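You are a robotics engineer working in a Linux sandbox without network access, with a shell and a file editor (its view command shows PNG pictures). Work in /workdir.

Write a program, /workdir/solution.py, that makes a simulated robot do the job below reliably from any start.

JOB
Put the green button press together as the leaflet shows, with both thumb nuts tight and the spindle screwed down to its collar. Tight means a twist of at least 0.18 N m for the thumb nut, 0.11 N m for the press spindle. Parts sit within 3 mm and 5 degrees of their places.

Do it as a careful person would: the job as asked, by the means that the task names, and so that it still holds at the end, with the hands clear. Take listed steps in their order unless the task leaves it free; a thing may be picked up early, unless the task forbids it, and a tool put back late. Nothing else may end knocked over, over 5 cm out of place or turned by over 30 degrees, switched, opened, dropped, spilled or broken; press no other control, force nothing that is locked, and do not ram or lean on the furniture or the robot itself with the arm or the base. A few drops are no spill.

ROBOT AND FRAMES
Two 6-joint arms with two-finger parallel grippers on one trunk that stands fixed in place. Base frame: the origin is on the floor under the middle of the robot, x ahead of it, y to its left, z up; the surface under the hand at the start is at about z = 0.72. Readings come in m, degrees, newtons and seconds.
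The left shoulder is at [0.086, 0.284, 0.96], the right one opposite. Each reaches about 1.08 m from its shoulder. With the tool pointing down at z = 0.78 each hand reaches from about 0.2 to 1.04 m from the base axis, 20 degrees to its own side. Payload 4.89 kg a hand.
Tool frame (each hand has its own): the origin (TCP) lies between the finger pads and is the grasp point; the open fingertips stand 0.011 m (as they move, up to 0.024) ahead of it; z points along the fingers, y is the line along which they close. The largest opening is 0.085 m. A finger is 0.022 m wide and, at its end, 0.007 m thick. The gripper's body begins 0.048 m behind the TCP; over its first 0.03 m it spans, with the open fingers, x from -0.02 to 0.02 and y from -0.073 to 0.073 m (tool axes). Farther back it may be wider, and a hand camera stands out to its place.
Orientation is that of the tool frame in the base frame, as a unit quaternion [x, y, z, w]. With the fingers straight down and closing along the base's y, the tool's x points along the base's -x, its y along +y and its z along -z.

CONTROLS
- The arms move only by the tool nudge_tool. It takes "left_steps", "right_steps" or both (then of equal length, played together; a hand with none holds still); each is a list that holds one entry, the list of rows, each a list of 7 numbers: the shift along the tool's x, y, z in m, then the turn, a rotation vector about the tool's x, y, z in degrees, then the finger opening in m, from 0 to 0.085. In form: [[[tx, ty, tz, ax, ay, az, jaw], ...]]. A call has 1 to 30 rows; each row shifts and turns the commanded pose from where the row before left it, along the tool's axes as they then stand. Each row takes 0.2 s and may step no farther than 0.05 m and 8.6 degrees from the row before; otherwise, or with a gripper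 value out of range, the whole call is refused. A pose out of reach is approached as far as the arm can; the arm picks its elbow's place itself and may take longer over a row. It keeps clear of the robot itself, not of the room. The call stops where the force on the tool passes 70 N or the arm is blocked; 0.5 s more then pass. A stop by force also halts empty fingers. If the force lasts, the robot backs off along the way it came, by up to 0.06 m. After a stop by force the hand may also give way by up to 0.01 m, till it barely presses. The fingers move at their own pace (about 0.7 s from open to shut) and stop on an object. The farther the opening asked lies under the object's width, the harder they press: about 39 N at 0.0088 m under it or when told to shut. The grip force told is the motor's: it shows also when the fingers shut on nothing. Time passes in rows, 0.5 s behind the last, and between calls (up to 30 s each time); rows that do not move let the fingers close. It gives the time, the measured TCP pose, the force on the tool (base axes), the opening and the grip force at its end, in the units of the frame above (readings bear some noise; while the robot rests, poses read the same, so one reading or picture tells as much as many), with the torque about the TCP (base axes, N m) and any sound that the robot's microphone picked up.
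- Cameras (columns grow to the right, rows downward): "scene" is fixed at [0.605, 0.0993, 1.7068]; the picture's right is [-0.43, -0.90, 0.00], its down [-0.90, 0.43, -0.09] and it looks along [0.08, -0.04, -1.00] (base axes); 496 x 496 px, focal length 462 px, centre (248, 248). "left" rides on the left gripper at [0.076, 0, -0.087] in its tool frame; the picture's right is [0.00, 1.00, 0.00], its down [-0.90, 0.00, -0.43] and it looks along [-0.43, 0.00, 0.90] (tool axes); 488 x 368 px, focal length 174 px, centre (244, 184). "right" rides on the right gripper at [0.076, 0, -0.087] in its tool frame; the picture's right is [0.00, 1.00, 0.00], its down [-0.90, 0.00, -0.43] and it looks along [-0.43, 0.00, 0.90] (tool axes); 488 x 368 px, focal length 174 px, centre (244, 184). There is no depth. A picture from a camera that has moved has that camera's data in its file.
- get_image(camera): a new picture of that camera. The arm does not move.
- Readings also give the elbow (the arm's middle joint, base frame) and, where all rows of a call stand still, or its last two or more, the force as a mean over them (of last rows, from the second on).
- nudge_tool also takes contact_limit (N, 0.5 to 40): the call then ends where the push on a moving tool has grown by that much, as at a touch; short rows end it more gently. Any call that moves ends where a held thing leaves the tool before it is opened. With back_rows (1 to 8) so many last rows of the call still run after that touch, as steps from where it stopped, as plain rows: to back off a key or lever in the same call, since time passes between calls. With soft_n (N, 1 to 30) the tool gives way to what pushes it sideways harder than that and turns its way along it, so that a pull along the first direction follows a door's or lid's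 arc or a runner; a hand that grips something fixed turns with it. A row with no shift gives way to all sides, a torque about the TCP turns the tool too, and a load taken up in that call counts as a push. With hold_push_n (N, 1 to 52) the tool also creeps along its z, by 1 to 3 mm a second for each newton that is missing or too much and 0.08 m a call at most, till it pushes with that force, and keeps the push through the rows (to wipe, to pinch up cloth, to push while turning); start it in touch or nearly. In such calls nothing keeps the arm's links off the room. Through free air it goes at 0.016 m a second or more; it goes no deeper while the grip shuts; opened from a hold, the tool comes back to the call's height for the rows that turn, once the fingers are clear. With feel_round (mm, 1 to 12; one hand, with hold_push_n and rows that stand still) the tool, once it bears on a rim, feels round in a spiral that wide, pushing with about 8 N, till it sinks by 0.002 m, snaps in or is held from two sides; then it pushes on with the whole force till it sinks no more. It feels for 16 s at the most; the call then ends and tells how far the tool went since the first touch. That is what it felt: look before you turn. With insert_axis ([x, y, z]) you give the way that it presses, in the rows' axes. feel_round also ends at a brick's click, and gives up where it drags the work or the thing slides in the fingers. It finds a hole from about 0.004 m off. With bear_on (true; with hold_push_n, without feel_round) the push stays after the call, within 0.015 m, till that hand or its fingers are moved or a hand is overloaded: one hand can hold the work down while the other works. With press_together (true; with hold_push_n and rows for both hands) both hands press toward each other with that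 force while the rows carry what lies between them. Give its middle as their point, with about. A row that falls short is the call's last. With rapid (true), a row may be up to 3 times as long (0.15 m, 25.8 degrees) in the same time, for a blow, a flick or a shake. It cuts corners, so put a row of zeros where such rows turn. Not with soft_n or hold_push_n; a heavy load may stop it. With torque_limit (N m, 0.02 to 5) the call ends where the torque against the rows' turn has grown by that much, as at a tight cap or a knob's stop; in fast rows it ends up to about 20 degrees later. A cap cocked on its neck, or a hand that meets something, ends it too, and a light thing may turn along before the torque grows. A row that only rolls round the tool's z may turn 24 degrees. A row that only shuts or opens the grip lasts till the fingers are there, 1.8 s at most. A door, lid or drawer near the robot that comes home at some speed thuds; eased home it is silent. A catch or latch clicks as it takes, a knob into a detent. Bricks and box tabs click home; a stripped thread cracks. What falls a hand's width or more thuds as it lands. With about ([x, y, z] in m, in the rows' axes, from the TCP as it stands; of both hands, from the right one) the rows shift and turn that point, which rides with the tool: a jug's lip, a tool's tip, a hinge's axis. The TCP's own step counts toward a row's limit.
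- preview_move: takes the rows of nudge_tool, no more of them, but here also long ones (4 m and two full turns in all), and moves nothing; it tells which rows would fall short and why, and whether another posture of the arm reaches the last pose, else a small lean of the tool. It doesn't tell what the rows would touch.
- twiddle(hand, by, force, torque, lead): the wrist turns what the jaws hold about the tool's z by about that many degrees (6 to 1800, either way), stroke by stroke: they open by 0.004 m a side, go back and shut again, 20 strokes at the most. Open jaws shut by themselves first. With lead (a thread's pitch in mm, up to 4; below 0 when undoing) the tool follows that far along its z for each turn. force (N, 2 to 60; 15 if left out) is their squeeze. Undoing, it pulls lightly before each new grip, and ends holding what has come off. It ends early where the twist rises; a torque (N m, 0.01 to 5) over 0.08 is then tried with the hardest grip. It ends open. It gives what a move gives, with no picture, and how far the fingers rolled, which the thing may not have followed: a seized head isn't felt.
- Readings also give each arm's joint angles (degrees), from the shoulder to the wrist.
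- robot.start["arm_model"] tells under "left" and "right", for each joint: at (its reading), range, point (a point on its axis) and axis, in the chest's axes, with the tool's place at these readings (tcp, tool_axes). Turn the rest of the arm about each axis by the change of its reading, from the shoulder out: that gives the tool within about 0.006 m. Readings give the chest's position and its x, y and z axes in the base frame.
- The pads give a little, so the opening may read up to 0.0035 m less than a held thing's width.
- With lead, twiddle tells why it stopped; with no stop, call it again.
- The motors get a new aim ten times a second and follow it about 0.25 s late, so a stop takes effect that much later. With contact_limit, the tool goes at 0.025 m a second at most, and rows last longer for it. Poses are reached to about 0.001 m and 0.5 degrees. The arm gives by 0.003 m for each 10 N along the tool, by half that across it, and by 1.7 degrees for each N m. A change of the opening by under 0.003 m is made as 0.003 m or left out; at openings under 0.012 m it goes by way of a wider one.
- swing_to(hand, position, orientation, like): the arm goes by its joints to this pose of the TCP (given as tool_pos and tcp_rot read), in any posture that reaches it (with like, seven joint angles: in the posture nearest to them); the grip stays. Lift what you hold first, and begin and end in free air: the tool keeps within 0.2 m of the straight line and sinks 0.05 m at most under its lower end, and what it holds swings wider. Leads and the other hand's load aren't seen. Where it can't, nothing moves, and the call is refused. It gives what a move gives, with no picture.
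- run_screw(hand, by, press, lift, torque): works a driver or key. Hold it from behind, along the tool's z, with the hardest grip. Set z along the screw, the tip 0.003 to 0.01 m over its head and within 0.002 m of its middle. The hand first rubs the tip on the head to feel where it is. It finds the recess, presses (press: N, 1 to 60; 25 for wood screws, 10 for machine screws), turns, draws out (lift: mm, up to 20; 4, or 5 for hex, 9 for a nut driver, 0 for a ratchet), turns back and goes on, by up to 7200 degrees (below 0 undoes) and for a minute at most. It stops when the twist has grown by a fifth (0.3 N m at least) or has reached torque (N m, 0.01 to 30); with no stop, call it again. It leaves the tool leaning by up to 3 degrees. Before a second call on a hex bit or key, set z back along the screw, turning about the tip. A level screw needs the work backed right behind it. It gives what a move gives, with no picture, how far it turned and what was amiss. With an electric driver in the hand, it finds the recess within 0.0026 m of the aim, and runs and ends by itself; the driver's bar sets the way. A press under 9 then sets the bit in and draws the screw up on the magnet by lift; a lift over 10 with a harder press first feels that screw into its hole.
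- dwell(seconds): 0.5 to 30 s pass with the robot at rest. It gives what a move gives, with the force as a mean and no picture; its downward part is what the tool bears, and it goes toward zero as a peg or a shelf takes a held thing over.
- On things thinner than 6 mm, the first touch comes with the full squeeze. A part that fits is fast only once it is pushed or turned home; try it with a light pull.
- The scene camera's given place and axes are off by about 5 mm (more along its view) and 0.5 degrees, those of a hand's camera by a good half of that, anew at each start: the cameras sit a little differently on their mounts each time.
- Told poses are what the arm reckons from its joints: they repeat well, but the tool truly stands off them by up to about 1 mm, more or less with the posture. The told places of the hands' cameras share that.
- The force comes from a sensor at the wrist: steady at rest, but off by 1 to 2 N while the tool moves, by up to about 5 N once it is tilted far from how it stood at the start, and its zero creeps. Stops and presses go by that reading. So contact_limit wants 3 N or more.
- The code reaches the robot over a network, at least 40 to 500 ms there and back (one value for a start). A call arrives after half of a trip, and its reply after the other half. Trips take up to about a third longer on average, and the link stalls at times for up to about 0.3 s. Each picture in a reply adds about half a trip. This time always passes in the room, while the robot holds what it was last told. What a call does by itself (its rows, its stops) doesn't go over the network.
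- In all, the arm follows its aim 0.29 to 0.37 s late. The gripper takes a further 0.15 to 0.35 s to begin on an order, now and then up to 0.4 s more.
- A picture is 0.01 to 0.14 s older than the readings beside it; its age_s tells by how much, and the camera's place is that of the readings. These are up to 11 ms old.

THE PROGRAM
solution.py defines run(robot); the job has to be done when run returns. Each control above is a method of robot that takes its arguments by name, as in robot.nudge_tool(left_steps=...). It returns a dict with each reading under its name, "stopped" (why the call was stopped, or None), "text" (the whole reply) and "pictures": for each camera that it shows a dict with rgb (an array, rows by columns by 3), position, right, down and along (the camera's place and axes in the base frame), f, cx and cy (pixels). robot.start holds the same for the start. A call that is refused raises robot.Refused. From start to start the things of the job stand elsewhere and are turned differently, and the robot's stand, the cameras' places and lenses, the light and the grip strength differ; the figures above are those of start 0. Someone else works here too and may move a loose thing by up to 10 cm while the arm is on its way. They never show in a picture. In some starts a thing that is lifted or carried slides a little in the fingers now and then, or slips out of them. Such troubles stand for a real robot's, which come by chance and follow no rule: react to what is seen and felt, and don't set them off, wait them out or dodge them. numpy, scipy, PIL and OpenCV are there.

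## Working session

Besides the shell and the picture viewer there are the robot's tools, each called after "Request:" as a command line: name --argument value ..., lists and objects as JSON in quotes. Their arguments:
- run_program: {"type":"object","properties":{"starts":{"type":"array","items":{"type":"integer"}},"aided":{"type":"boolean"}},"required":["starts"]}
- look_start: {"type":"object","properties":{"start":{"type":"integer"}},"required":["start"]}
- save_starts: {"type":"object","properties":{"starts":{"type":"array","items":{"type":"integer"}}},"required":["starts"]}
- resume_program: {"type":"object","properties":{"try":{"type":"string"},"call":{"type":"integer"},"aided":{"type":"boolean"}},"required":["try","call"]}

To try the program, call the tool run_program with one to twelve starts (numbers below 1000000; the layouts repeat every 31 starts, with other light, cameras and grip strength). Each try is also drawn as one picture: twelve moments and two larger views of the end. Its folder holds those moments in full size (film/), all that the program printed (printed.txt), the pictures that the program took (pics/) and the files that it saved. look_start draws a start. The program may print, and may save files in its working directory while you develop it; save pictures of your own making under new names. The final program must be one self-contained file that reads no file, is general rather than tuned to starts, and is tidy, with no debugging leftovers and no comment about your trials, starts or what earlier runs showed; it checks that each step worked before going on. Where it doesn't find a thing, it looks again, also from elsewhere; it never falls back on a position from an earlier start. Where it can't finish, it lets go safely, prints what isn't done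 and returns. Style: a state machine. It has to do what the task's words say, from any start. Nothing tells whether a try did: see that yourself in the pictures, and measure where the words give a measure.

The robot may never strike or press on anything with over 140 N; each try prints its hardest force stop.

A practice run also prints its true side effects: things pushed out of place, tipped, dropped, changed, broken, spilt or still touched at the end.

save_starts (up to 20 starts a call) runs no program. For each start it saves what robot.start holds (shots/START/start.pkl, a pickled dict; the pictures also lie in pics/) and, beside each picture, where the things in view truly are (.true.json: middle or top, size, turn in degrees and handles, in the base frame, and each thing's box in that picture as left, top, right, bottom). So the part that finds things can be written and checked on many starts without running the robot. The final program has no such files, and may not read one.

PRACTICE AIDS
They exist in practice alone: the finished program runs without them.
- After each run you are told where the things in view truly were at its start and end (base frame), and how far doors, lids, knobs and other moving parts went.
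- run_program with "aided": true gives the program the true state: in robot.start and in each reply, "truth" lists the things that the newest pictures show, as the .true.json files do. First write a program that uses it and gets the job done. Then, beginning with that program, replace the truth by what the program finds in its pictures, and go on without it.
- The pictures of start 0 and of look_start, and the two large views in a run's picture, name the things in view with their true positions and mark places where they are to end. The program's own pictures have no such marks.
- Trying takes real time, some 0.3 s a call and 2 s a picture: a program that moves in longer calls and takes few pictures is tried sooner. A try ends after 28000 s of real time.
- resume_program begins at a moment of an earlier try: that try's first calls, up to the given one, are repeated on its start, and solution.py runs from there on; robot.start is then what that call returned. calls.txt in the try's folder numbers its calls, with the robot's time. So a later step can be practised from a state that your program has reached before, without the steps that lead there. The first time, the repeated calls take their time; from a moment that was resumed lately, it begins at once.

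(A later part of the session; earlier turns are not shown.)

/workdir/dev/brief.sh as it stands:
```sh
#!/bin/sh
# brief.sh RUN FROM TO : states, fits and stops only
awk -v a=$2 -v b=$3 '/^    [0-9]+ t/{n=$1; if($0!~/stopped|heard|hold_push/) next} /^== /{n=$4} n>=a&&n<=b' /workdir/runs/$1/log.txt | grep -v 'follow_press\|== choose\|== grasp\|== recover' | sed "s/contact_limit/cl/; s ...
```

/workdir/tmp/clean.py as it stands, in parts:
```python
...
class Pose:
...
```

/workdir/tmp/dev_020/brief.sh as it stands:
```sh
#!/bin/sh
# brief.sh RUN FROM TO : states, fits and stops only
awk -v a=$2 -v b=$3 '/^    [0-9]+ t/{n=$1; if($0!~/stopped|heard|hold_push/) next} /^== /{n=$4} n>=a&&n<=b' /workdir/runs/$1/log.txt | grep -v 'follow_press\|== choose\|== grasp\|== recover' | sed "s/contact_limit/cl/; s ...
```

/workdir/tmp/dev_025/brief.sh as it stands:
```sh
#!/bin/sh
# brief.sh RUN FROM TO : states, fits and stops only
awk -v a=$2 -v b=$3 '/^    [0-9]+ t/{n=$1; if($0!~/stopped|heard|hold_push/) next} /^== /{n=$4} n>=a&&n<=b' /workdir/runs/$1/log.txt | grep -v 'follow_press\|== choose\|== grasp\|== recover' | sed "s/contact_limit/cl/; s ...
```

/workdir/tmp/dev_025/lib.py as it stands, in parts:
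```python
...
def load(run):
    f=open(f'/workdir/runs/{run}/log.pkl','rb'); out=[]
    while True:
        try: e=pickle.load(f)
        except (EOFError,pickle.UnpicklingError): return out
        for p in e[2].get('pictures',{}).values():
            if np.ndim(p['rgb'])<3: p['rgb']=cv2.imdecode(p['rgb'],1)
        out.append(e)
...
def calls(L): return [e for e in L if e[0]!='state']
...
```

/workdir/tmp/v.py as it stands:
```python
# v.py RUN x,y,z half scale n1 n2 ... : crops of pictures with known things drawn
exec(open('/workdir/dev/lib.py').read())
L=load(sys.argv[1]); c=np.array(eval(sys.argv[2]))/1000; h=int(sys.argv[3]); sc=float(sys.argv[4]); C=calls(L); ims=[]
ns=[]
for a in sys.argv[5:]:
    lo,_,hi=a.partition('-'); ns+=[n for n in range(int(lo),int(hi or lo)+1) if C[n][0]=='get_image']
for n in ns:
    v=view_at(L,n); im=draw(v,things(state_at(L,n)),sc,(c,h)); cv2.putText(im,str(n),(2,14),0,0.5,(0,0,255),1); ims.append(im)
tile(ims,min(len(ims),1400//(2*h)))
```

Request:
run_program --starts '[279,280,281,282,283,284,286,287,289,291,293,295]'

```text
start 279: the program ran to its end; ended at 1362 s after 514 calls; force stops 0; side effects: cp bridge was dropped, not set down; cp spindle was dropped, not set down; cp ring was dropped, not set down; cp spring1 was dropped, not set down; picture: runs/026_start279/film.png
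truly, at the start (base frame, m): lower die middle [0.739, -0.137, 0.737], turned 42.0 degrees; die ring middle [0.644, 0.135, 0.731], turned -59.0 degrees; die spring middle [0.683, 0.302, 0.746], turned 93.0 degrees; die spring middle [0.646, 0.219, 0.746], turned -175.0 degrees; ram plate middle [0.794, 0.283, 0.726], turned -91.0 degrees; upper die middle [0.616, 0.052, 0.737], turned -95.0 degrees; press bridge middle [0.917, 0.165, 0.73], turned 114.0 degrees; thumb nut middle [0.897, -0.154, 0.727], turned 64.0 degrees; thumb nut middle [0.615, -0.137, 0.727], turned 125.0 degrees; press spindle middle [0.707, 0.03, 0.736], turned -30.0 degrees; large flower button middle [0.705, -0.319, 0.724], turned 106.0 degrees; large flower button middle [0.789, -0.321, 0.724], turned -125.0 degrees; press base middle [0.785, 0.075, 0.788], turned -90.0 degrees; brooch back middle [0.69, -0.44, 0.735], turned -95.0 degrees; spindle block middle [0.875, -0.055, 0.74], turned -90.0 degrees; large flower button middle [0.876, -0.32, 0.724], turned 4.0 degrees
truly, at the end (base frame, m): lower die middle [0.785, 0.074, 0.749], turned 61.0 degrees; die ring middle [0.786, 0.074, 0.767], turned -88.0 degrees; die spring middle [0.785, 0.015, 0.768], turned 71.0 degrees; die spring middle [0.786, 0.134, 0.768], turned 1.0 degrees; ram plate middle [0.784, 0.075, 0.8], turned 90.0 degrees; upper die middle [0.784, 0.074, 0.799], turned -93.0 degrees; press bridge middle [0.786, 0.075, 0.842], turned -90.0 degrees; thumb nut middle [0.785, 0.014, 0.855], turned -171.0 degrees; thumb nut middle [0.785, 0.134, 0.855], turned -98.0 degrees; press spindle middle [0.786, 0.075, 0.856], turned -35.0 degrees; brooch back middle [0.69, -0.44, 0.735], turned -95.0 degrees; brooch back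 middle [0.69, -0.505, 0.735], turned 4.0 degrees; brooch back middle [0.69, -0.57, 0.735], turned 103.0 degrees; large flower button middle [0.705, -0.319, 0.724], turned 106.0 degrees
Setback: the die ring slipped out of the fingers.
Setback: the die spring slipped out of the fingers.
Setback: the press bridge slipped out of the fingers.
Setback: the press spindle slipped out of the fingers.
The press is put together.

start 280: the program ran to its end; ended at 933 s after 327 calls; force stops 0; side effects: none; picture: runs/026_start280/film.png
truly, at the start (base frame, m): lower die middle [0.764, -0.231, 0.737], turned 99.0 degrees; die ring middle [0.742, -0.129, 0.731], turned 96.0 degrees; die spring middle [0.574, 0.175, 0.746], turned 59.0 degrees; die spring middle [0.639, -0.055, 0.746], turned 84.0 degrees; ram plate middle [0.633, 0.272, 0.726], turned -24.0 degrees; upper die middle [0.865, -0.228, 0.737], turned 43.0 degrees; press bridge middle [0.809, 0.251, 0.73], turned 139.0 degrees; thumb nut middle [0.58, -0.1, 0.727], turned 167.0 degrees; thumb nut middle [0.756, -0.297, 0.727], turned 152.0 degrees; press spindle middle [0.867, -0.003, 0.736], turned 66.0 degrees; large flower button middle [0.655, -0.369, 0.724], turned 106.0 degrees; large flower button middle [0.739, -0.371, 0.724], turned -125.0 degrees; large flower button middle [0.826, -0.37, 0.724], turned 4.0 degrees; brooch back middle [0.64, -0.49, 0.735], turned -95.0 degrees; spindle block middle [0.825, -0.105, 0.74], turned -90.0 degrees; centre dome middle [0.83, -0.495, 0.726], turned 180.0 degrees
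truly, at the end (base frame, m): lower die middle [0.735, 0.025, 0.749], turned -177.0 degrees; die ring middle [0.737, -0.036, 0.753], turned 106.0 degrees; die spring middle [0.574, 0.175, 0.746], turned 59.0 degrees; die spring middle [0.639, -0.055, 0.746], turned 84.0 degrees; ram plate middle [0.633, 0.272, 0.726], turned -24.0 degrees; upper die middle [0.865, -0.228, 0.737], turned 43.0 degrees; press bridge middle [0.809, 0.251, 0.73], turned 139.0 degrees; thumb nut middle [0.58, -0.1, 0.727], turned 167.0 degrees; thumb nut middle [0.756, -0.297, 0.727], turned 152.0 degrees; press spindle middle [0.867, -0.003, 0.736], turned 66.0 degrees; brooch back middle [0.64, -0.49, 0.735], turned -95.0 degrees; brooch back middle [0.64, -0.555, 0.735], turned 4.0 degrees; large flower button middle [0.655, -0.369, 0.724], turned 106.0 degrees; brooch jig middle [0.727, -0.555, 0.728], turned -90.0 degrees; large flower button middle [0.739, -0.371, 0.724], turned -125.0 degrees
Setback: the lower die slipped out of the fingers.
Setback: the die ring slipped out of the fingers.
Setback: the die ring is missing.
Setback: the die ring is missing.
Setback: the die ring is not where it was.
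Setback: the die ring is missing.
Not done: die ring, die spring, die spring, ram plate, upper die, press bridge, thumb nut, thumb nut, press spindle

start 281: the program ran to its end; ended at 1434 s after 525 calls; force stops 0; side effects: cp spring1 was dropped, not set down; cp upper die was dropped, not set down; cp ram was dropped, not set down; picture: runs/026_start281/film.png
truly, at the start (base frame, m): lower die middle [0.642, -0.076, 0.737], turned 123.0 degrees; die ring middle [0.746, -0.269, 0.731], turned 100.0 degrees; die spring middle [0.832, -0.129, 0.746], turned 54.0 degrees; die spring middle [0.648, 0.013, 0.746], turned 146.0 degrees; ram plate middle [0.714, 0.131, 0.726], turned -106.0 degrees; upper die middle [0.584, -0.228, 0.737], turned 112.0 degrees; press bridge middle [0.798, 0.15, 0.73], turned 94.0 degrees; thumb nut middle [0.847, -0.352, 0.727], turned 97.0 degrees; thumb nut middle [0.835, -0.065, 0.727], turned -148.0 degrees; press spindle middle [0.477, -0.248, 0.736], turned -78.0 degrees; spindle block middle [0.825, -0.205, 0.74], turned -90.0 degrees; large flower button middle [0.655, -0.469, 0.724], turned 106.0 degrees; large flower button middle [0.739, -0.471, 0.724], turned -125.0 degrees; large flower button middle [0.826, -0.47, 0.724], turned 4.0 degrees; press base middle [0.735, -0.075, 0.788], turned -90.0 degrees; brooch back middle [0.64, -0.59, 0.735], turned -95.0 degrees
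truly, at the end (base frame, m): lower die middle [0.735, -0.076, 0.749], turned 141.0 degrees; die ring middle [0.735, -0.075, 0.767], turned 137.0 degrees; die spring middle [0.735, -0.135, 0.768], turned 32.0 degrees; die spring middle [0.735, -0.015, 0.768], turned 117.0 degrees; ram plate middle [0.736, -0.075, 0.8], turned -90.0 degrees; upper die middle [0.736, -0.075, 0.799], turned -140.0 degrees; press bridge middle [0.736, -0.075, 0.842], turned 90.0 degrees; thumb nut middle [0.735, -0.015, 0.855], turned -124.0 degrees; thumb nut middle [0.735, -0.135, 0.855], turned -76.0 degrees; press spindle middle [0.736, -0.075, 0.856], turned -157.0 degrees; large flower button middle [0.655, -0.469, 0.724], turned 106.0 degrees; brooch back middle [0.64, -0.59, 0.735], turned -95.0 degrees; brooch back middle [0.64, -0.655, 0.735], turned 4.0 degrees; large flower button middle [0.739, -0.471, 0.724], turned -125.0 degrees
Setback: the die spring slipped out of the fingers.
Setback: the die spring slipped out of the fingers.
Setback: the ram plate slipped out of the fingers.
Setback: the upper die slipped out of the fingers.
Setback: the upper die slipped out of the fingers.
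Setback: the press bridge slipped out of the fingers.
The press is put together.

start 282: the program ran to its end; ended at 1409 s after 533 calls; force stops 0; side effects: cp lower die was dropped, not set down; cp spring1 was dropped, not set down; cp ring was dropped, not set down; cp upper die was dropped, not set down; picture: runs/026_start282/film.png
truly, at the start (base frame, m): lower die middle [0.59, 0.035, 0.737], turned 70.0 degrees; die ring middle [0.945, 0.036, 0.731], turned -108.0 degrees; die spring middle [0.974, 0.108, 0.746], turned 83.0 degrees; die spring middle [0.759, 0.165, 0.746], turned 48.0 degrees; ram plate middle [0.706, -0.02, 0.726], turned 57.0 degrees; upper die middle [0.94, -0.241, 0.737], turned 17.0 degrees; press bridge middle [0.927, 0.171, 0.73], turned 11.0 degrees; thumb nut middle [0.643, -0.16, 0.727], turned -116.0 degrees; thumb nut middle [0.59, -0.207, 0.727], turned 77.0 degrees; press spindle middle [0.834, -0.27, 0.736], turned -170.0 degrees; large flower button middle [0.755, -0.419, 0.724], turned 106.0 degrees; press base middle [0.835, -0.025, 0.788], turned -90.0 degrees
truly, at the end (base frame, m): lower die middle [0.833, -0.025, 0.749], turned 63.0 degrees; die ring middle [0.833, -0.025, 0.767], turned 15.0 degrees; die spring middle [0.833, -0.085, 0.768], turned 80.0 degrees; die spring middle [0.833, 0.034, 0.768], turned -32.0 degrees; ram plate middle [0.832, -0.025, 0.8], turned 90.0 degrees; upper die middle [0.832, -0.025, 0.799], turned -35.0 degrees; press bridge middle [0.833, -0.026, 0.842], turned -90.0 degrees; thumb nut middle [0.832, 0.034, 0.855], turned 10.0 degrees; thumb nut middle [0.832, -0.086, 0.855], turned -169.0 degrees; press spindle middle [0.833, -0.026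, 0.856], turned -155.0 degrees; brooch back middle [0.74, -0.54, 0.735], turned -95.0 degrees; large flower button middle [0.755, -0.419, 0.724], turned 106.0 degrees
Setback: the lower die slipped out of the fingers.
Setback: the lower die slipped out of the fingers.
Setback: the die ring slipped out of the fingers.
Setback: the die spring slipped out of the fingers.
Setback: the right arm was stopped: the arm fell short.
Setback: the upper die slipped out of the fingers.
The press is put together.

start 283: the program ran to its end; ended at 1523 s after 618 calls; force stops 0; side effects: cp nut1 on the floor; cp ram was dropped, not set down; cp lower die was dropped, not set down; cp nut1 was dropped, not set down; cp ring was dropped, not set down; picture: runs/026_start283/film.png
truly, at the start (base frame, m): lower die middle [0.779, -0.252, 0.737], turned -32.0 degrees; die ring middle [0.697, 0.1, 0.731], turned -15.0 degrees; die spring middle [0.699, 0.021, 0.746], turned -33.0 degrees; die spring middle [0.872, 0.062, 0.746], turned 149.0 degrees; ram plate middle [0.842, 0.225, 0.726], turned 118.0 degrees; upper die middle [0.75, 0.173, 0.737], turned -69.0 degrees; press bridge middle [0.558, 0.186, 0.73], turned -28.0 degrees; thumb nut middle [0.916, -0.213, 0.727], turned 154.0 degrees; thumb nut middle [0.796, -0.136, 0.727], turned 63.0 degrees; press spindle middle [0.651, -0.123, 0.736], turned 39.0 degrees; large flower button middle [0.705, -0.369, 0.724], turned 106.0 degrees; large flower button middle [0.789, -0.371, 0.724], turned -125.0 degrees; brooch back middle [0.69, -0.49, 0.735], turned -95.0 degrees; large flower button middle [0.876, -0.37, 0.724], turned 4.0 degrees; brooch back middle [0.69, -0.555, 0.735], turned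 4.0 degrees; brooch jig middle [0.777, -0.555, 0.728], turned -90.0 degrees
truly, at the end (base frame, m): lower die middle [0.785, 0.024, 0.749], turned 24.0 degrees; die ring middle [0.784, 0.024, 0.767], turned 159.0 degrees; die spring middle [0.785, 0.084, 0.768], turned -28.0 degrees; die spring middle [0.785, -0.035, 0.768], turned 171.0 degrees; ram plate middle [0.784, 0.024, 0.8], turned 90.0 degrees; upper die middle [0.784, 0.023, 0.799], turned -84.0 degrees; press bridge middle [0.785, 0.024, 0.842], turned -90.0 degrees; thumb nut middle [0.785, -0.035, 0.855], turned -72.0 degrees; thumb nut middle [0.269, -0.071, 0.007], turned -62.0 degrees; press spindle middle [0.651, -0.123, 0.736], turned 39.0 degrees; brooch back middle [0.69, -0.49, 0.735], turned -95.0 degrees; brooch back middle [0.69, -0.555, 0.735], turned 4.0 degrees; large flower button middle [0.705, -0.369, 0.724], turned 106.0 degrees; brooch back middle [0.69, -0.62, 0.735], turned 103.0 degrees
Setback: the lower die slipped out of the fingers.
Setback: the die ring slipped out of the fingers.
Setback: the die ring is missing.
Setback: the ram plate slipped out of the fingers.
Setback: the thumb nut slipped out of the fingers.
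Setback: the thumb nut is missing.
Setback: the thumb nut is missing.
Setback: the thumb nut is missing.
Not done: thumb nut, press spindle

start 284: the program ran to its end; ended at 1068 s after 420 calls; force stops 0; side effects: none; picture: runs/026_start284/film.png
truly, at the start (base frame, m): lower die middle [0.674, 0.034, 0.737], turned 36.0 degrees; die ring middle [0.86, -0.34, 0.731], turned 113.0 degrees; die spring middle [0.885, 0.175, 0.746], turned -10.0 degrees; die spring middle [0.67, -0.031, 0.746], turned -145.0 degrees; ram plate middle [0.624, 0.226, 0.726], turned 172.0 degrees; upper die middle [0.658, -0.224, 0.737], turned 55.0 degrees; press bridge middle [0.753, 0.129, 0.73], turned 6.0 degrees; thumb nut middle [0.737, -0.345, 0.727], turned -100.0 degrees; thumb nut middle [0.59, -0.215, 0.727], turned -91.0 degrees; press spindle middle [0.95, -0.283, 0.736], turned -63.0 degrees; large flower button middle [0.705, -0.419, 0.724], turned 106.0 degrees; press base middle [0.785, -0.025, 0.788], turned -90.0 degrees; spindle block middle [0.875, -0.155, 0.74], turned -90.0 degrees; large flower button middle [0.789, -0.421, 0.724], turned -125.0 degrees; brooch back middle [0.69, -0.54, 0.735], turned -95.0 degrees
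truly, at the end (base frame, m): lower die middle [0.786, -0.026, 0.749], turned 51.0 degrees; die ring middle [0.786, -0.026, 0.767], turned 128.0 degrees; die spring middle [0.786, -0.086, 0.768], turned -19.0 degrees; die spring middle [0.785, 0.034, 0.768], turned -144.0 degrees; ram plate middle [0.786, -0.025, 0.8], turned 90.0 degrees; upper die middle [0.786, -0.025, 0.799], turned 88.0 degrees; press bridge middle [0.786, -0.025, 0.842], turned -90.0 degrees; thumb nut middle [0.785, -0.085, 0.855], turned 26.0 degrees; thumb nut middle [0.785, 0.035, 0.855], turned 37.0 degrees; press spindle middle [0.786, -0.025, 0.856], turned -124.0 degrees; brooch back middle [0.69, -0.54, 0.735], turned -95.0 degrees; large flower button middle [0.705, -0.419, 0.724], turned 106.0 degrees; brooch back middle [0.69, -0.605, 0.735], turned 4.0 degrees
Setback: the die ring slipped out of the fingers.
Setback: the thumb nut slipped out of the fingers.
Setback: the thumb nut is not home yet.
The press is put together.

start 286: the program ran to its end; ended at 1435 s after 522 calls; force stops 0; side effects: cp spring0 was dropped, not set down; cp lower die was dropped, not set down; cp spring1 was dropped, not set down; picture: runs/026_start286/film.png
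truly, at the start (base frame, m): lower die middle [0.689, -0.022, 0.737], turned 35.0 degrees; die ring middle [0.859, -0.086, 0.731], turned 80.0 degrees; die spring middle [0.612, 0.194, 0.746], turned 116.0 degrees; die spring middle [0.879, 0.202, 0.746], turned 134.0 degrees; ram plate middle [0.64, 0.308, 0.726], turned -169.0 degrees; upper die middle [0.633, 0.114, 0.737], turned 58.0 degrees; press bridge middle [0.83, 0.358, 0.73], turned 109.0 degrees; thumb nut middle [0.723, -0.165, 0.727], turned -42.0 degrees; thumb nut middle [0.877, 0.132, 0.727], turned -47.0 degrees; press spindle middle [0.84, -0.16, 0.736], turned 174.0 degrees; press base middle [0.785, 0.125, 0.788], turned -90.0 degrees; large flower button middle [0.705, -0.269, 0.724], turned 106.0 degrees
truly, at the end (base frame, m): lower die middle [0.785, 0.125, 0.749], turned -6.0 degrees; die ring middle [0.785, 0.126, 0.767], turned 73.0 degrees; die spring middle [0.784, 0.066, 0.768], turned 137.0 degrees; die spring middle [0.785, 0.185, 0.768], turned 124.0 degrees; ram plate middle [0.784, 0.125, 0.8], turned 90.0 degrees; upper die middle [0.784, 0.125, 0.799], turned 41.0 degrees; press bridge middle [0.785, 0.124, 0.842], turned 90.0 degrees; thumb nut middle [0.785, 0.185, 0.855], turned 94.0 degrees; thumb nut middle [0.785, 0.065, 0.855], turned 110.0 degrees; press spindle middle [0.785, 0.124, 0.856], turned -159.0 degrees; brooch back middle [0.69, -0.455, 0.735], turned 4.0 degrees; brooch back middle [0.69, -0.39, 0.735], turned -95.0 degrees; brooch back middle [0.69, -0.52, 0.735], turned 103.0 degrees; large flower button middle [0.705, -0.269, 0.724], turned 106.0 degrees; small flower button middle [0.705, -0.631, 0.724], turned -68.0 degrees
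Setback: the lower die slipped out of the fingers.
Setback: the lower die is missing.
Setback: the die spring slipped out of the fingers.
Setback: the die spring slipped out of the fingers.
Setback: the jaws missed the upper die.
The press is put together.

start 287: the program ran to its end; ended at 2218 s after 733 calls; force stops 0; side effects: none; picture: runs/026_start287/film.png
truly, at the start (base frame, m): lower die middle [0.967, -0.118, 0.737], turned 172.0 degrees; die ring middle [0.867, -0.081, 0.731], turned -45.0 degrees; die spring middle [0.538, -0.057, 0.746], turned 49.0 degrees; die spring middle [0.827, 0.126, 0.746], turned -52.0 degrees; ram plate middle [0.601, 0.182, 0.726], turned 96.0 degrees; upper die middle [0.625, 0.021, 0.737], turned 61.0 degrees; press bridge middle [0.713, 0.275, 0.73], turned -26.0 degrees; thumb nut middle [0.685, -0.187, 0.727], turned 61.0 degrees; thumb nut middle [0.772, -0.157, 0.727], turned -48.0 degrees; press spindle middle [0.716, -0.093, 0.736], turned -171.0 degrees; press base middle [0.785, 0.043, 0.788], turned -45.0 degrees; press leaflet middle [0.986, 0.246, 0.853], turned -45.0 degrees; large flower button middle [1.007, -0.293, 0.724], turned 151.0 degrees; spindle block middle [0.94, 0.014, 0.74], turned -45.0 degrees
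truly, at the end (base frame, m): lower die middle [0.785, 0.042, 0.749], turned 65.0 degrees; die ring middle [0.785, 0.043, 0.767], turned -66.0 degrees; die spring middle [0.743, 0.085, 0.768], turned 56.0 degrees; die spring middle [0.827, 0.0, 0.768], turned -64.0 degrees; ram plate middle [0.785, 0.042, 0.8], turned 135.0 degrees; upper die middle [0.785, 0.041, 0.799], turned 38.0 degrees; press bridge middle [0.785, 0.044, 0.842], turned -45.0 degrees; thumb nut middle [0.742, 0.085, 0.855], turned -165.0 degrees; thumb nut middle [0.827, 0.0, 0.855], turned 97.0 degrees; press spindle middle [0.785, 0.044, 0.856], turned -81.0 degrees
Setback: the lower die slipped out of the fingers.
Setback: the lower die slipped out of the fingers.
Setback: the upper die slipped out of the fingers.
Setback: the upper die slipped out of the fingers.
Setback: the press bridge slipped out of the fingers.
Setback: the press bridge slipped out of the fingers.
Setback: the press bridge slipped out of the fingers.
Setback: the press bridge slipped out of the fingers.
Setback: the press spindle slipped out of the fingers.
The press is put together.

start 289: the program ran to its end; ended at 1264 s after 492 calls; force stops 0; side effects: cp spring1 was dropped, not set down; cp lower die was dropped, not set down; cp upper die was dropped, not set down; picture: runs/026_start289/film.png
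truly, at the start (base frame, m): lower die middle [0.759, -0.185, 0.737], turned -2.0 degrees; die ring middle [0.743, 0.0, 0.731], turned -1.0 degrees; die spring middle [0.751, 0.215, 0.746], turned -40.0 degrees; die spring middle [0.682, 0.309, 0.746], turned 177.0 degrees; ram plate middle [0.901, 0.282, 0.726], turned 150.0 degrees; upper die middle [0.717, -0.128, 0.737], turned 38.0 degrees; press bridge middle [0.627, 0.193, 0.73], turned -100.0 degrees; thumb nut middle [0.687, 0.036, 0.727], turned 114.0 degrees; thumb nut middle [0.823, -0.116, 0.727], turned -58.0 degrees; press spindle middle [0.941, -0.215, 0.736], turned -20.0 degrees; large flower button middle [0.755, -0.319, 0.724], turned 106.0 degrees; large flower button middle [0.839, -0.321, 0.724], turned -125.0 degrees; brooch back middle [0.74, -0.44, 0.735], turned -95.0 degrees; large flower button middle [0.926, -0.32, 0.724], turned 4.0 degrees; brooch back middle [0.74, -0.505, 0.735], turned 4.0 degrees; spindle block middle [0.925, -0.055, 0.74], turned -90.0 degrees
truly, at the end (base frame, m): lower die middle [0.835, 0.074, 0.749], turned 11.0 degrees; die ring middle [0.834, 0.074, 0.767], turned -7.0 degrees; die spring middle [0.835, 0.014, 0.768], turned -67.0 degrees; die spring middle [0.835, 0.135, 0.768], turned 153.0 degrees; ram plate middle [0.836, 0.075, 0.8], turned 90.0 degrees; upper die middle [0.836, 0.075, 0.799], turned -26.0 degrees; press bridge middle [0.836, 0.074, 0.842], turned 90.0 degrees; thumb nut middle [0.835, 0.015, 0.855], turned -133.0 degrees; thumb nut middle [0.835, 0.135, 0.855], turned 66.0 degrees; press spindle middle [0.836, 0.074, 0.856], turned -91.0 degrees; brooch back middle [0.74, -0.44, 0.735], turned -95.0 degrees; brooch back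 middle [0.74, -0.505, 0.735], turned 4.0 degrees
Setback: the lower die slipped out of the fingers.
Setback: the die spring slipped out of the fingers.
Setback: the upper die slipped out of the fingers.
Setback: the thumb nut is not where it was.
The press is put together.

start 291: the program ran to its end; ended at 1764 s after 727 calls; force stops 0; side effects: cp ring was dropped, not set down; cp nut1 was dropped, not set down; cp lower die was dropped, not set down; picture: runs/026_start291/film.png
truly, at the start (base frame, m): lower die middle [0.598, -0.184, 0.737], turned 139.0 degrees; die ring middle [0.752, -0.267, 0.731], turned -77.0 degrees; die spring middle [0.669, 0.197, 0.746], turned 93.0 degrees; die spring middle [0.727, 0.196, 0.746], turned 89.0 degrees; ram plate middle [0.864, 0.108, 0.726], turned -54.0 degrees; upper die middle [0.937, -0.373, 0.737], turned -31.0 degrees; press bridge middle [0.738, 0.046, 0.73], turned 91.0 degrees; thumb nut middle [0.685, -0.371, 0.727], turned 121.0 degrees; thumb nut middle [0.923, -0.092, 0.727], turned -102.0 degrees; press spindle middle [0.88, -0.227, 0.736], turned 157.0 degrees; large flower button middle [0.755, -0.469, 0.724], turned 106.0 degrees; large flower button middle [0.839, -0.471, 0.724], turned -125.0 degrees; press base middle [0.835, -0.075, 0.788], turned -90.0 degrees; brooch back middle [0.74, -0.59, 0.735], turned -95.0 degrees; spindle block middle [0.932, -0.204, 0.74], turned -89.0 degrees
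truly, at the end (base frame, m): lower die middle [0.835, -0.075, 0.749], turned 159.0 degrees; die ring middle [0.835, -0.075, 0.767], turned -38.0 degrees; die spring middle [0.835, -0.135, 0.768], turned 78.0 degrees; die spring middle [0.835, -0.015, 0.768], turned 83.0 degrees; ram plate middle [0.835, -0.075, 0.8], turned -90.0 degrees; upper die middle [0.835, -0.075, 0.799], turned 2.0 degrees; press bridge middle [0.835, -0.074, 0.842], turned 90.0 degrees; thumb nut middle [0.835, -0.135, 0.855], turned -107.0 degrees; thumb nut middle [0.835, -0.015, 0.855], turned -135.0 degrees; press spindle middle [0.835, -0.074, 0.856], turned -137.0 degrees; large flower button middle [0.755, -0.469, 0.724], turned 106.0 degrees
Setback: the lower die slipped out of the fingers.
Setback: the die ring slipped out of the fingers.
Setback: the jaws missed the ram plate.
Setback: the thumb nut slipped out of the fingers.
Setback: the thumb nut slipped out of the fingers.
The press is put together.

start 293: the program ran to its end; ended at 2003 s after 727 calls; force stops 0; side effects: none; picture: runs/026_start293/film.png
truly, at the start (base frame, m): lower die middle [0.877, -0.01, 0.737], turned 18.0 degrees; die ring middle [0.95, -0.279, 0.731], turned 156.0 degrees; die spring middle [0.652, 0.018, 0.746], turned -57.0 degrees; die spring middle [0.585, 0.243, 0.746], turned -98.0 degrees; ram plate middle [0.66, 0.14, 0.726], turned -109.0 degrees; upper die middle [0.71, -0.34, 0.737], turned 48.0 degrees; press bridge middle [0.788, 0.182, 0.73], turned 50.0 degrees; thumb nut middle [0.675, -0.046, 0.727], turned 41.0 degrees; thumb nut middle [0.901, -0.081, 0.727], turned -165.0 degrees; press spindle middle [0.754, -0.188, 0.736], turned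 -90.0 degrees; press base middle [0.785, -0.025, 0.788], turned -90.0 degrees
truly, at the end (base frame, m): lower die middle [0.784, -0.031, 0.749], turned 22.0 degrees; die ring middle [0.784, -0.032, 0.767], turned -165.0 degrees; die spring middle [0.782, -0.091, 0.768], turned -72.0 degrees; die spring middle [0.784, 0.029, 0.768], turned -122.0 degrees; ram plate middle [0.784, -0.032, 0.8], turned 89.0 degrees; press bridge middle [0.784, -0.032, 0.842], turned -91.0 degrees; thumb nut middle [0.783, -0.091, 0.855], turned 149.0 degrees; thumb nut middle [0.784, 0.029, 0.855], turned -44.0 degrees; press spindle middle [0.784, -0.032, 0.856], turned -73.0 degrees; brooch back middle [0.69, -0.54, 0.735], turned -95.0 degrees; large flower button middle [0.705, -0.419, 0.724], turned 106.0 degrees; brooch back middle [0.69, -0.605, 0.735], turned 4.0 degrees
Setback: the lower die slipped out of the fingers.
Setback: the lower die is missing.
Setback: something is in the way of the lower die.
Setback: something is in the way of the lower die.
Setback: something is in the way of the lower die.
Setback: the upper die slipped out of the fingers.
Setback: the thumb nut does not go in.
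Setback: the press spindle slipped out of the fingers.
Setback: the press spindle is missing.
The press is put together.

start 295: the program ran to its end; ended at 1633 s after 541 calls; force stops 0; side effects: none; picture: runs/026_start295/film.png
truly, at the start (base frame, m): lower die middle [0.801, -0.247, 0.737], turned 110.0 degrees; die ring middle [0.692, -0.097, 0.731], turned -120.0 degrees; die spring middle [0.621, 0.032, 0.746], turned 58.0 degrees; die spring middle [0.85, 0.103, 0.746], turned -82.0 degrees; ram plate middle [0.738, 0.235, 0.726], turned -171.0 degrees; upper die middle [0.72, -0.276, 0.737], turned -126.0 degrees; press bridge middle [0.742, 0.136, 0.73], turned -153.0 degrees; thumb nut middle [0.878, -0.254, 0.727], turned 17.0 degrees; thumb nut middle [0.957, -0.258, 0.727], turned 52.0 degrees; press spindle middle [0.924, -0.18, 0.736], turned -137.0 degrees; large flower button middle [0.705, -0.419, 0.724], turned 106.0 degrees; large flower button middle [0.789, -0.421, 0.724], turned -125.0 degrees; brooch back middle [0.69, -0.54, 0.735], turned -95.0 degrees; spindle block middle [0.875, -0.155, 0.74], turned -90.0 degrees; large flower button middle [0.876, -0.42, 0.724], turned 4.0 degrees; press base middle [0.785, -0.025, 0.788], turned -90.0 degrees
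truly, at the end (base frame, m): die ring middle [0.784, -0.025, 0.767], turned -99.0 degrees; die spring middle [0.784, 0.034, 0.768], turned 69.0 degrees; die spring middle [0.784, -0.086, 0.768], turned -99.0 degrees; ram plate middle [0.784, -0.026, 0.8], turned 90.0 degrees; upper die middle [0.784, -0.026, 0.799], turned -96.0 degrees; press bridge middle [0.784, -0.026, 0.842], turned 90.0 degrees; thumb nut middle [0.785, 0.035, 0.855], turned 140.0 degrees; thumb nut middle [0.785, -0.085, 0.855], turned -172.0 degrees; press spindle middle [0.784, -0.026, 0.856], turned -135.0 degrees; brooch back middle [0.69, -0.54, 0.735], turned -95.0 degrees; large flower button middle [0.705, -0.419, 0.724], turned 106.0 degrees; brooch back middle [0.69, -0.605, 0.735], turned 4.0 degrees
Setback: the lower die slipped out of the fingers.
Setback: the press bridge slipped out of the fingers.
Setback: the jaws missed the thumb nut.
The press is put together.
```

```bash
cd /workdir; for r in 293 282; do echo "#### $r"; grep -v "follow_press\|take_stock\|find_on_press\|tried\|propped" runs/026_start$r/log.txt | grep -B6  '^!!' | grep -B6 "in the way\|not go in\|fell short')" | cut -c1-170; done; grep -n "injected\|left the tool" runs/026_start284/log.txt | cut -c1-150
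```

```text
#### 293
== approach call 101 step 0 tilt 90 direct False w34 lean 50/40 cost 3.5
    102 t295 r 15  p(939.6 -119.7 806.0) F(-1.0 1.1 -0.6) M[-0.17, -0.08, -0.02] w85.2 
  fit[approach] lower die m0.40 at(953.2 -136.8 737.0) d(-0.2 -1.0 0.0) r(0.0 0.0 -0.8)
== grasp call 103 step 0
    104 t297 r 3  p(939.5 -120.7 806.0) F(-1.3 1.2 -0.8) M[-0.18, -0.11, -0.01] w47.2 
    105 t300 r 7 {'contact_limit': 8} p(946.2 -123.5 784.5) F(-1.5 0.7 0.0) M[-0.09, -0.1, 0.05] w46.8 stopped in row 6 (right hand): the arm was blocked (forearm on some
!!  grasp Trouble('something is in the way of the lower die')
--
    122 t365 r 15  p(939.8 -118.1 804.9) F(-0.7 0.6 -0.8) M[-0.15, -0.07, -0.01] w84.8 
  fit[approach] lower die m0.38 at(953.6 -136.8 737.0) d(0.1 -1.0 0.0) r(0.0 0.0 0.9)
== grasp call 123 step 0
    124 t367 r 3  p(939.3 -119.2 805.0) F(-1.0 1.4 -0.4) M[-0.2, -0.07, -0.04] w46.8 
    125 t368 r 3  p(940.2 -121.8 806.2) F(-1.3 1.3 -0.3) M[-0.16, -0.08, -0.02] w46.8 
    126 t372 r 6 {'contact_limit': 8} p(947.2 -133.9 787.5) F(-1.1 1.3 -0.5) M[-0.19, -0.06, -0.04] w46.8 stopped in row 6 (right hand): the arm was blocked (forearm on s
!!  grasp Trouble('something is in the way of the lower die')
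--
== approach call 142 step 0 tilt 90 direct False w24 lean 48/42 cost 4.1
    143 t438 r 14  p(931.2 -110.5 812.3) F(-0.8 0.1 -0.9) M[-0.09, -0.08, 0.03] w85.2 
  fit[approach] lower die m0.41 at(954.0 -136.8 737.0) d(0.6 -1.0 0.0) r(0.0 0.0 0.0)
== grasp call 144 step 0
    145 t440 r 3  p(931.5 -111.6 812.3) F(-1.2 0.6 -0.5) M[-0.11, -0.09, 0.02] w37.6 
    146 t444 r 7 {'contact_limit': 8} p(936.0 -119.3 790.6) F(-0.7 1.0 -0.6) M[-0.17, -0.05, -0.05] w37.6 stopped in row 7 (right hand): the arm was blocked (forearm on s
!!  grasp Trouble('something is in the way of the lower die')
--
    402 t1069 r 2 {'contact_limit': 4} p(784.6 -85.8 885.7) F(0.4 -0.4 0.6) M[0.06, 0.02, 0.02] w28.8 stopped in row 2 (right hand): the force on the tool changed by as m
    403 t1070 r 1 {'contact_limit': 4} p(784.6 -85.8 885.7) F(0.0 -0.3 1.2) M[0.05, 0.02, 0.02] w28.8 stopped in row 1 (right hand): the force on the tool changed by as m
    404 t1075 r 2 {'hold_push_n': 8, 'feel_round': 4} p(784.3 -85.9 885.6) F(2.3 -0.6 -0.2) M[0.1, -0.02, 0.02] w28.8 stopped in row 2 (right hand): it sank and bears aga
    405 t1076 r 1 {'contact_limit': 4} p(784.3 -85.9 885.6) F(0.3 -0.3 0.4) M[0.07, -0.06, 0.01] w28.8 stopped in row 1 (right hand): the force on the tool changed by as 
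    406 t1081 r 2 {'hold_push_n': 8, 'feel_round': 4} p(784.4 -85.8 885.5) F(-0.7 -0.8 0.3) M[0.01, -0.02, 0.04] w28.8 stopped in row 2 (right hand): it sank and bears ag
    407 t1082 r 1 {'contact_limit': 4} p(784.4 -85.8 885.5) F(-0.8 -0.5 0.7) M[0.04, -0.07, 0.04] w28.8 stopped in row 1 (right hand): the force on the tool changed by as
!!  insert Trouble('the thumb nut does not go in')
#### 282
== check call 217 step 4
    218 t544 r 5  p(774.3 18.3 897.8) F(0.7 0.1 0.4) M[0.0, 0.07, -0.02] w85.3 
    220 t546 r 5  p(831.4 -25.2 897.0) F(-0.4 0.3 -0.1) M[-0.06, -0.06, -0.02] w85.3 
== choose call 221 step 5
== approach call 221 step 5 tilt 0 direct True w30 lean 0/0 cost 0.7
    222 t551 r 18  p(928.3 -244.2 821.3) F(-0.2 0.4 0.3) M[-0.05, -0.04, 0.0] w85.3 
!!  approach Trouble('the right arm was stopped: the arm fell short')
70:** injected drop die ring in carry
303:** injected drop thumb nut in carry
```

```bash
cd /workdir && python3 - <<'EOF'
exec(open('/workdir/dev/lib.py').read())
L=load('026_start293'); C=calls(L)
for n in (104,105,126,146):
    d=C[n][2]; print(n,d['stopped'],d['right_joint angles'],d['right_elbow'],d['right_tool_pos'],Pose(R=Rotation.from_quat(d['right_tcp_rot']).as_matrix()).R[:,2])
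print(C[0][2]['arm_model']['right'])
L=load('026_start282'); C=calls(L)
for n in (221,222,223,224):
    d=C[n][2]; print(n,d['stopped'],d['right_joint angles'],d['right_elbow'],d['right_tool_pos'],d['left_tool_pos'],d['left_elbow'])
print(C[222][2]['text'][:600])
EOF
grep -h "blocked" runs/02[3-6]*/log.txt | cut -c1-200 | wc -l;  grep -l "blocked" runs/02[0-6]*/log.txt; awk '/^    [0-9]+ t/{n=$1} n>=392&&n<=420' runs/026_start293/log.txt | cut -c1-170 | grep -v take_stock | head -40
```

```text
104 None [21.3, 74.9, 0.0, 36.6, 132.3, 136.4, -117.7] [0.4399, -0.264, 1.07] [0.9395, -0.1207, 0.806] [ 0.49 -0.59 -0.64]
105 stopped in row 6 (right hand): the arm was blocked (forearm on something outside); the commanded pose is now the measured one [21.0, 77.7, 0.0, 34.7, 134.9, 136.3, -117.8] [0.445, -0.264, 1.0501] [0.9462, -0.1235, 0.7845] [ 0.51 -0.58 -0.64]
126 stopped in row 6 (right hand): the arm was blocked (forearm on something outside); the commanded pose is now the measured one [20.3, 76.3, 0.0, 37.6, 138.0, 135.6, -120.0] [0.4451, -0.27, 1.0611] [0.9472, -0.1339, 0.7875] [ 0.51 -0.57 -0.64]
146 stopped in row 7 (right hand): the arm was blocked (forearm on something outside); the commanded pose is now the measured one [21.0, 74.2, 0.0, 40.7, 138.3, 133.9, -116.5] [0.439, -0.267, 1.076] [0.936, -0.1193, 0.7906] [ 0.52 -0.54 -0.66]
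{'at': [13.88, 5.42, 0.0, 96.94, 102.52, 90.02, 13.84], 'range': [[-170.0, 170.0], [-95.0, 112.0], [0.0, 0.0], [2.0, 164.0], [-66.0, 273.0], [-170.0, 170.0], [-175.0, 175.0]], 'point': [[0.06, -0.42, 0.0], [0.0269, -0.286, 0.0], [0.0269, -0.286, 0.0], [0.0973, -0.4036, 0.4231], [0.469, -0.3117, 0.3392], [0.4386, -0.1884, 0.3392], [0.5359, -0.1644, 0.2394]], 'axis': [[0.0, 0.0, 1.0], [-0.2399, 0.9708, 0.0], [0.0, 0.0, 0.0], [-0.2399, 0.9708, 0.0], [0.2399, -0.9708, 0.0], [-0.9708, -0.2399, -0.0027], [0.0027, 0.0003, -1.0]], 'slides': [False, False, False, False, False, False, False], 'tcp': [0.5363, -0.1644, 0.0974], 'tool_axes': [[-1.0, -0.0007, -0.0027], [-0.0007, 1.0, 0.0003], [0.0027, 0.0003, -1.0]]}
221 None [18.1, 59.5, 0.0, 35.9, 95.3, 89.7, -68.6] [0.4059, -0.2991, 1.1759] [0.8314, -0.0252, 0.897] [0.4198, 0.4495, 1.0198] [-0.066, 0.35, 1.3598]
222 None [2.7, 67.0, 0.0, 32.1, 98.4, 89.8, 4.4] [0.4502, -0.395, 1.126] [0.9283, -0.2442, 0.8213] [0.4198, 0.4495, 1.0198] [-0.066, 0.35, 1.3598]
223 None [2.7, 67.0, 0.0, 32.1, 98.4, 89.7, 4.4] [0.4502, -0.395, 1.126] [0.9284, -0.2442, 0.8215] [0.4198, 0.4495, 1.0198] [-0.066, 0.35, 1.3598]
224 None [2.7, 65.5, 0.0, 26.1, 91.1, 89.7, 4.4] [0.446, -0.3951, 1.136] [0.9287, -0.2443, 0.8815] [0.4198, 0.4495, 1.0198] [-0.066, 0.35, 1.3598]
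time_s: 551.3
left_tool_pos: [0.4198, 0.4495, 1.0198]
left_tcp_rot: [-0.001, 1.0, 0.001, -0.002]
left_contact_force: [0.2, -1.1, 0.5]
left_mean force: [0.19, -0.87, 0.42]
left_moment: [0.15, 0.01, -0.02]
left_width: 0.0853
left_gripper_force: 0.0
left_joint angles: [-26.4, -19.8, 0.0, 124.2, 104.3, 90.2, -26.3]
left_elbow: [-0.066, 0.35, 1.3598]
right_tool_pos: [0.9283, -0.2442, 0.8213]
right_tcp_rot: [0.015, 1.0, 0.002, -0.005]
right_contact_force: [-0.2, 0.4, 0.3]
right_mean force: [0.45, 0.41, -0.19]
right_moment: [-0.05, -0.04, 0.0]
right_width: 0.0853
right_gripper_force: 0.1
right_joint 
3
runs/026_start293/log.txt
    392 t1052 r 3  p(901.0 -80.4 807.9) F(-0.6 -0.5 -0.1) M[0.07, -0.09, 0.0] w43.2 
    393 t1055 r 6 {'contact_limit': 8} p(900.4 -80.6 747.7) F(-0.2 0.0 0.0) M[0.0, -0.03, 0.02] w43.2 
    394 t1057 r 1  p(900.5 -80.6 747.9) F(-0.1 -0.3 0.3) M[0.01, -0.04, 0.01] w28.8 
    395 t1059 r 4  p(900.1 -80.5 807.7) F(0.1 -0.5 -1.1) M[0.08, 0.02, -0.01] w28.8 
== carry call 395 step 7
    396 t1061 r 8  p(838.5 -133.9 903.0) F(-0.6 0.9 -1.2) M[-0.11, -0.07, -0.01] w28.8 
    398 t1064 r 5  p(784.1 -86.1 902.9) F(-0.9 -0.9 -0.8) M[0.15, -0.13, 0.01] w28.8 
  fit[see_hold] thumb nut m0.78 at(0.1 0.0 21.9) d(0.5 0.0 1.5) r(0.0 0.9 -0.0)
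  fit[follow_press] press base m0.76 at(785.1 -25.1 787.7) d(0.4 0.9 -0.0) r(-0.0 0.0 0.1)
== insert call 399 step 7
    400 t1066 r 4  p(784.2 -86.2 902.9) F(-0.9 -1.0 -0.8) M[0.17, -0.13, 0.0] w28.8 
    401 t1067 r 3  p(784.6 -85.3 890.7) F(-0.7 -0.5 -0.2) M[0.07, -0.1, 0.0] w28.8 
    402 t1069 r 2 {'contact_limit': 4} p(784.6 -85.8 885.7) F(0.4 -0.4 0.6) M[0.06, 0.02, 0.02] w28.8 stopped in row 2 (right hand): the force on the tool changed by as m
    403 t1070 r 1 {'contact_limit': 4} p(784.6 -85.8 885.7) F(0.0 -0.3 1.2) M[0.05, 0.02, 0.02] w28.8 stopped in row 1 (right hand): the force on the tool changed by as m
    404 t1075 r 2 {'hold_push_n': 8, 'feel_round': 4} p(784.3 -85.9 885.6) F(2.3 -0.6 -0.2) M[0.1, -0.02, 0.02] w28.8 stopped in row 2 (right hand): it sank and bears aga
    405 t1076 r 1 {'contact_limit': 4} p(784.3 -85.9 885.6) F(0.3 -0.3 0.4) M[0.07, -0.06, 0.01] w28.8 stopped in row 1 (right hand): the force on the tool changed by as 
    406 t1081 r 2 {'hold_push_n': 8, 'feel_round': 4} p(784.4 -85.8 885.5) F(-0.7 -0.8 0.3) M[0.01, -0.02, 0.04] w28.8 stopped in row 2 (right hand): it sank and bears ag
    407 t1082 r 1 {'contact_limit': 4} p(784.4 -85.8 885.5) F(-0.8 -0.5 0.7) M[0.04, -0.07, 0.04] w28.8 stopped in row 1 (right hand): the force on the tool changed by as
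!!  insert Trouble('the thumb nut does not go in')
== recover call 407 step 7
    408 t1084 r 4  p(784.4 -85.5 945.5) F(0.0 0.4 -0.9) M[-0.03, -0.01, -0.01] w28.8 
== set_down call 408 step 7
    409 t1088 r 13  p(552.9 -3.2 772.5) F(-0.8 0.0 -1.7) M[0.02, -0.11, 0.0] w28.8 
    410 t1090 r 4 {'contact_limit': 5} p(553.2 -3.1 753.2) F(-0.6 -0.4 0.8) M[0.1, -0.11, 0.0] w28.8 stopped in row 4 (right hand): the force on the tool changed by as mu
    411 t1091 r 1  p(553.2 -3.2 753.1) F(-0.4 -0.4 -0.1) M[0.07, -0.07, 0.0] w43.2 
    412 t1093 r 4  p(552.8 -3.5 813.0) F(-0.6 -0.1 -0.1) M[0.02, -0.1, 0.0] w43.2 
== examine call 412 step 7
    413 t1098 r 22  p(553.5 -3.1 779.0) F(-1.0 0.3 0.5) M[-0.01, -0.16, 0.0] w85.2 
    415 t1105 r 26  p(553.4 -3.0 781.4) F(-0.3 -0.7 -0.3) M[0.12, -0.04, 0.02] w85.2 
    417 t1111 r 26  p(553.5 -2.8 778.9) F(-0.1 -0.6 -0.1) M[0.11, 0.0, 0.01] w85.2 
  fit[identify] thumb nut m0.72 at(554.3 -2.7 727.5) d(1.3 0.6 0.0) r(0.0 -0.0 -0.0)
  fit[propped] thumb nut m0.73 at(554.3 -2.6 727.5) d(0.0 0.1 0.0) r(1.1 -0.1 0.0)
  fit[propped] thumb nut m0.27 at(559.2 1.6 733.0) d(-0.3 -0.4 -1.7) r(-5.3 6.0 -0.5)
  fit[propped] thumb nut m0.72 at(554.4 -2.6 727.5) d(-2.9 0.7 -2.9) r(1.5 29.2 0.8)
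  fit[propped] thumb nut m0.29 at(556.4 -1.5 734.4) d(0.0 0.5 0.5) r(-5.7 -2.3 3.5)
  fit[propped] thumb nut m0.72 at(554.4 -2.7 727.5) d(-2.4 1.9 -2.9) r(18.7 23.0 0.4)
  fit[propped] thumb nut m0.73 at(554.3 -2.5 727.5) d(-0.2 -0.1 -2.9) r(-18.9 -21.4 -1.2)
  fit[propped] thumb nut m0.30 at(556.4 -1.4 734.4) d(0.1 0.0 0.5) r(-0.5 1.2 -0.2)
  fit[propped] thumb nut m0.73 at(554.4 -2.7 727.5) d(-2.9 1.6 -2.9) r(11.8 27.0 0.5)
  fit[propped] thumb nut m0.73 at(554.3 -2.5 727.5) d(-0.4 -0.6 -2.9) r(-23.5 -16.0 -1.8)
```

```bash
cd /workdir && dev/brief.sh 026_start280 50 330 200 | grep -v "take_stock\|propped\|find_on_press" | head -60;  python3 tmp/v.py 026_start280 737,-36,753 110 3 84-110
```

```text
fit[identify] lower die m0.71 at(739 -11 758) d(0 0 -0) r(-0 -0 -0)
uneven 0.045
== approach 56 step 0 tilt 0 direct True w34 lean 8/8 cost 1.2
fit[approach] lower die m0.66 at(738 -11 758) d(-0 -0 -0) r(0 0 0)
== carry 63 step 0
fit[see_hold] lower die m0.59 at(1 -0 20) d(0 -0 0) r(0 2 -0)
== insert 67 step 0
70 t182 l 3 {'cl': 4} p(732 26 777) F(1 0 -2) w34 row 3 touch
71 t184 l 2 {'cl': 4} p(733 26 769) F(0 -0 0) w34 row 2 touch
== check 73 step 0
== approach 77 step 1 tilt 0 direct True w38 lean 0/0 cost 0.4
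fit[approach] die ring m0.81 at(741 -129 730) d(-0 -0 -0) r(0 -0 0)
** injected drop die ring in carry
87 t216 r 4  p(735 -36 901) F(0 -0 0) w58  heard: thud
== check 89 step 1
== look_near 99 step 1
strays die ring 0.20(736 -27 761)t90
== examine 106 step 1
fit[identify] die ring m0.18 at(734 -25 761) d(-2 2 -0) r(-0 -0 3)
== seek 113 step 1
strays die ring 0.27(738 -367 739)t90 0.27(649 -365 730)t0 0.25(729 -364 730)t0 0.24(729 -473 730)t0
== examine 158 step 1
fit[identify] die ring m0.15 at(738 -368 739) d(0 -0 -0) r(0 0 3)
== examine 165 step 1
fit[identify] die ring m0.16 at(648 -365 730) d(-0 -0 -0) r(0 -0 -0)
== examine 172 step 1
fit[identify] die ring m0.14 at(730 -363 730) d(1 1 -0) r(0 0 -0)
== examine 179 step 1
fit[identify] die ring m0.07 at(729 -472 730) d(0 1 -0) r(0 0 -0)
== seek 186 step 1
strays die ring 0.29(733 -42 761)t90 0.27(649 -364 730)t0 0.25(738 -368 739)t90 0.24(731 -361 730)t0
== examine 231 step 1
fit[identify] die ring m0.22 at(732 -42 761) d(-0 0 0) r(-0 0 -2)
== approach 238 step 1 tilt 90 direct False w38 lean 40/50 cost 3.5
fit[approach] die ring m0.18 at(732 -41 761) d(1 1 -0) r(-0 0 3)
!!  approach Trouble('the die ring is not where it was')
== check 243 step 1
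== look_near 253 step 1
strays die ring 
== seek 260 step 1
strays die ring 0.28(649 -364 730)t0 0.27(738 -368 739)t90 0.24(729 -363 730)t0 0.23(657 -372 739)t90
== examine 305 step 1
fit[identify] die ring m0.16 at(648 -364 730) d(-0 0 -0) r(0 -0 -0)
== examine 312 step 1
fit[identify] die ring m0.18 at(738 -368 739) d(0 -0 -0) r(-0 0 5)
== examine 319 step 1
fit[identify] die ring m0.15 at(730 -363 730) d(1 0 -0) r(0 0 -0)
== give_up 326 step 1
```

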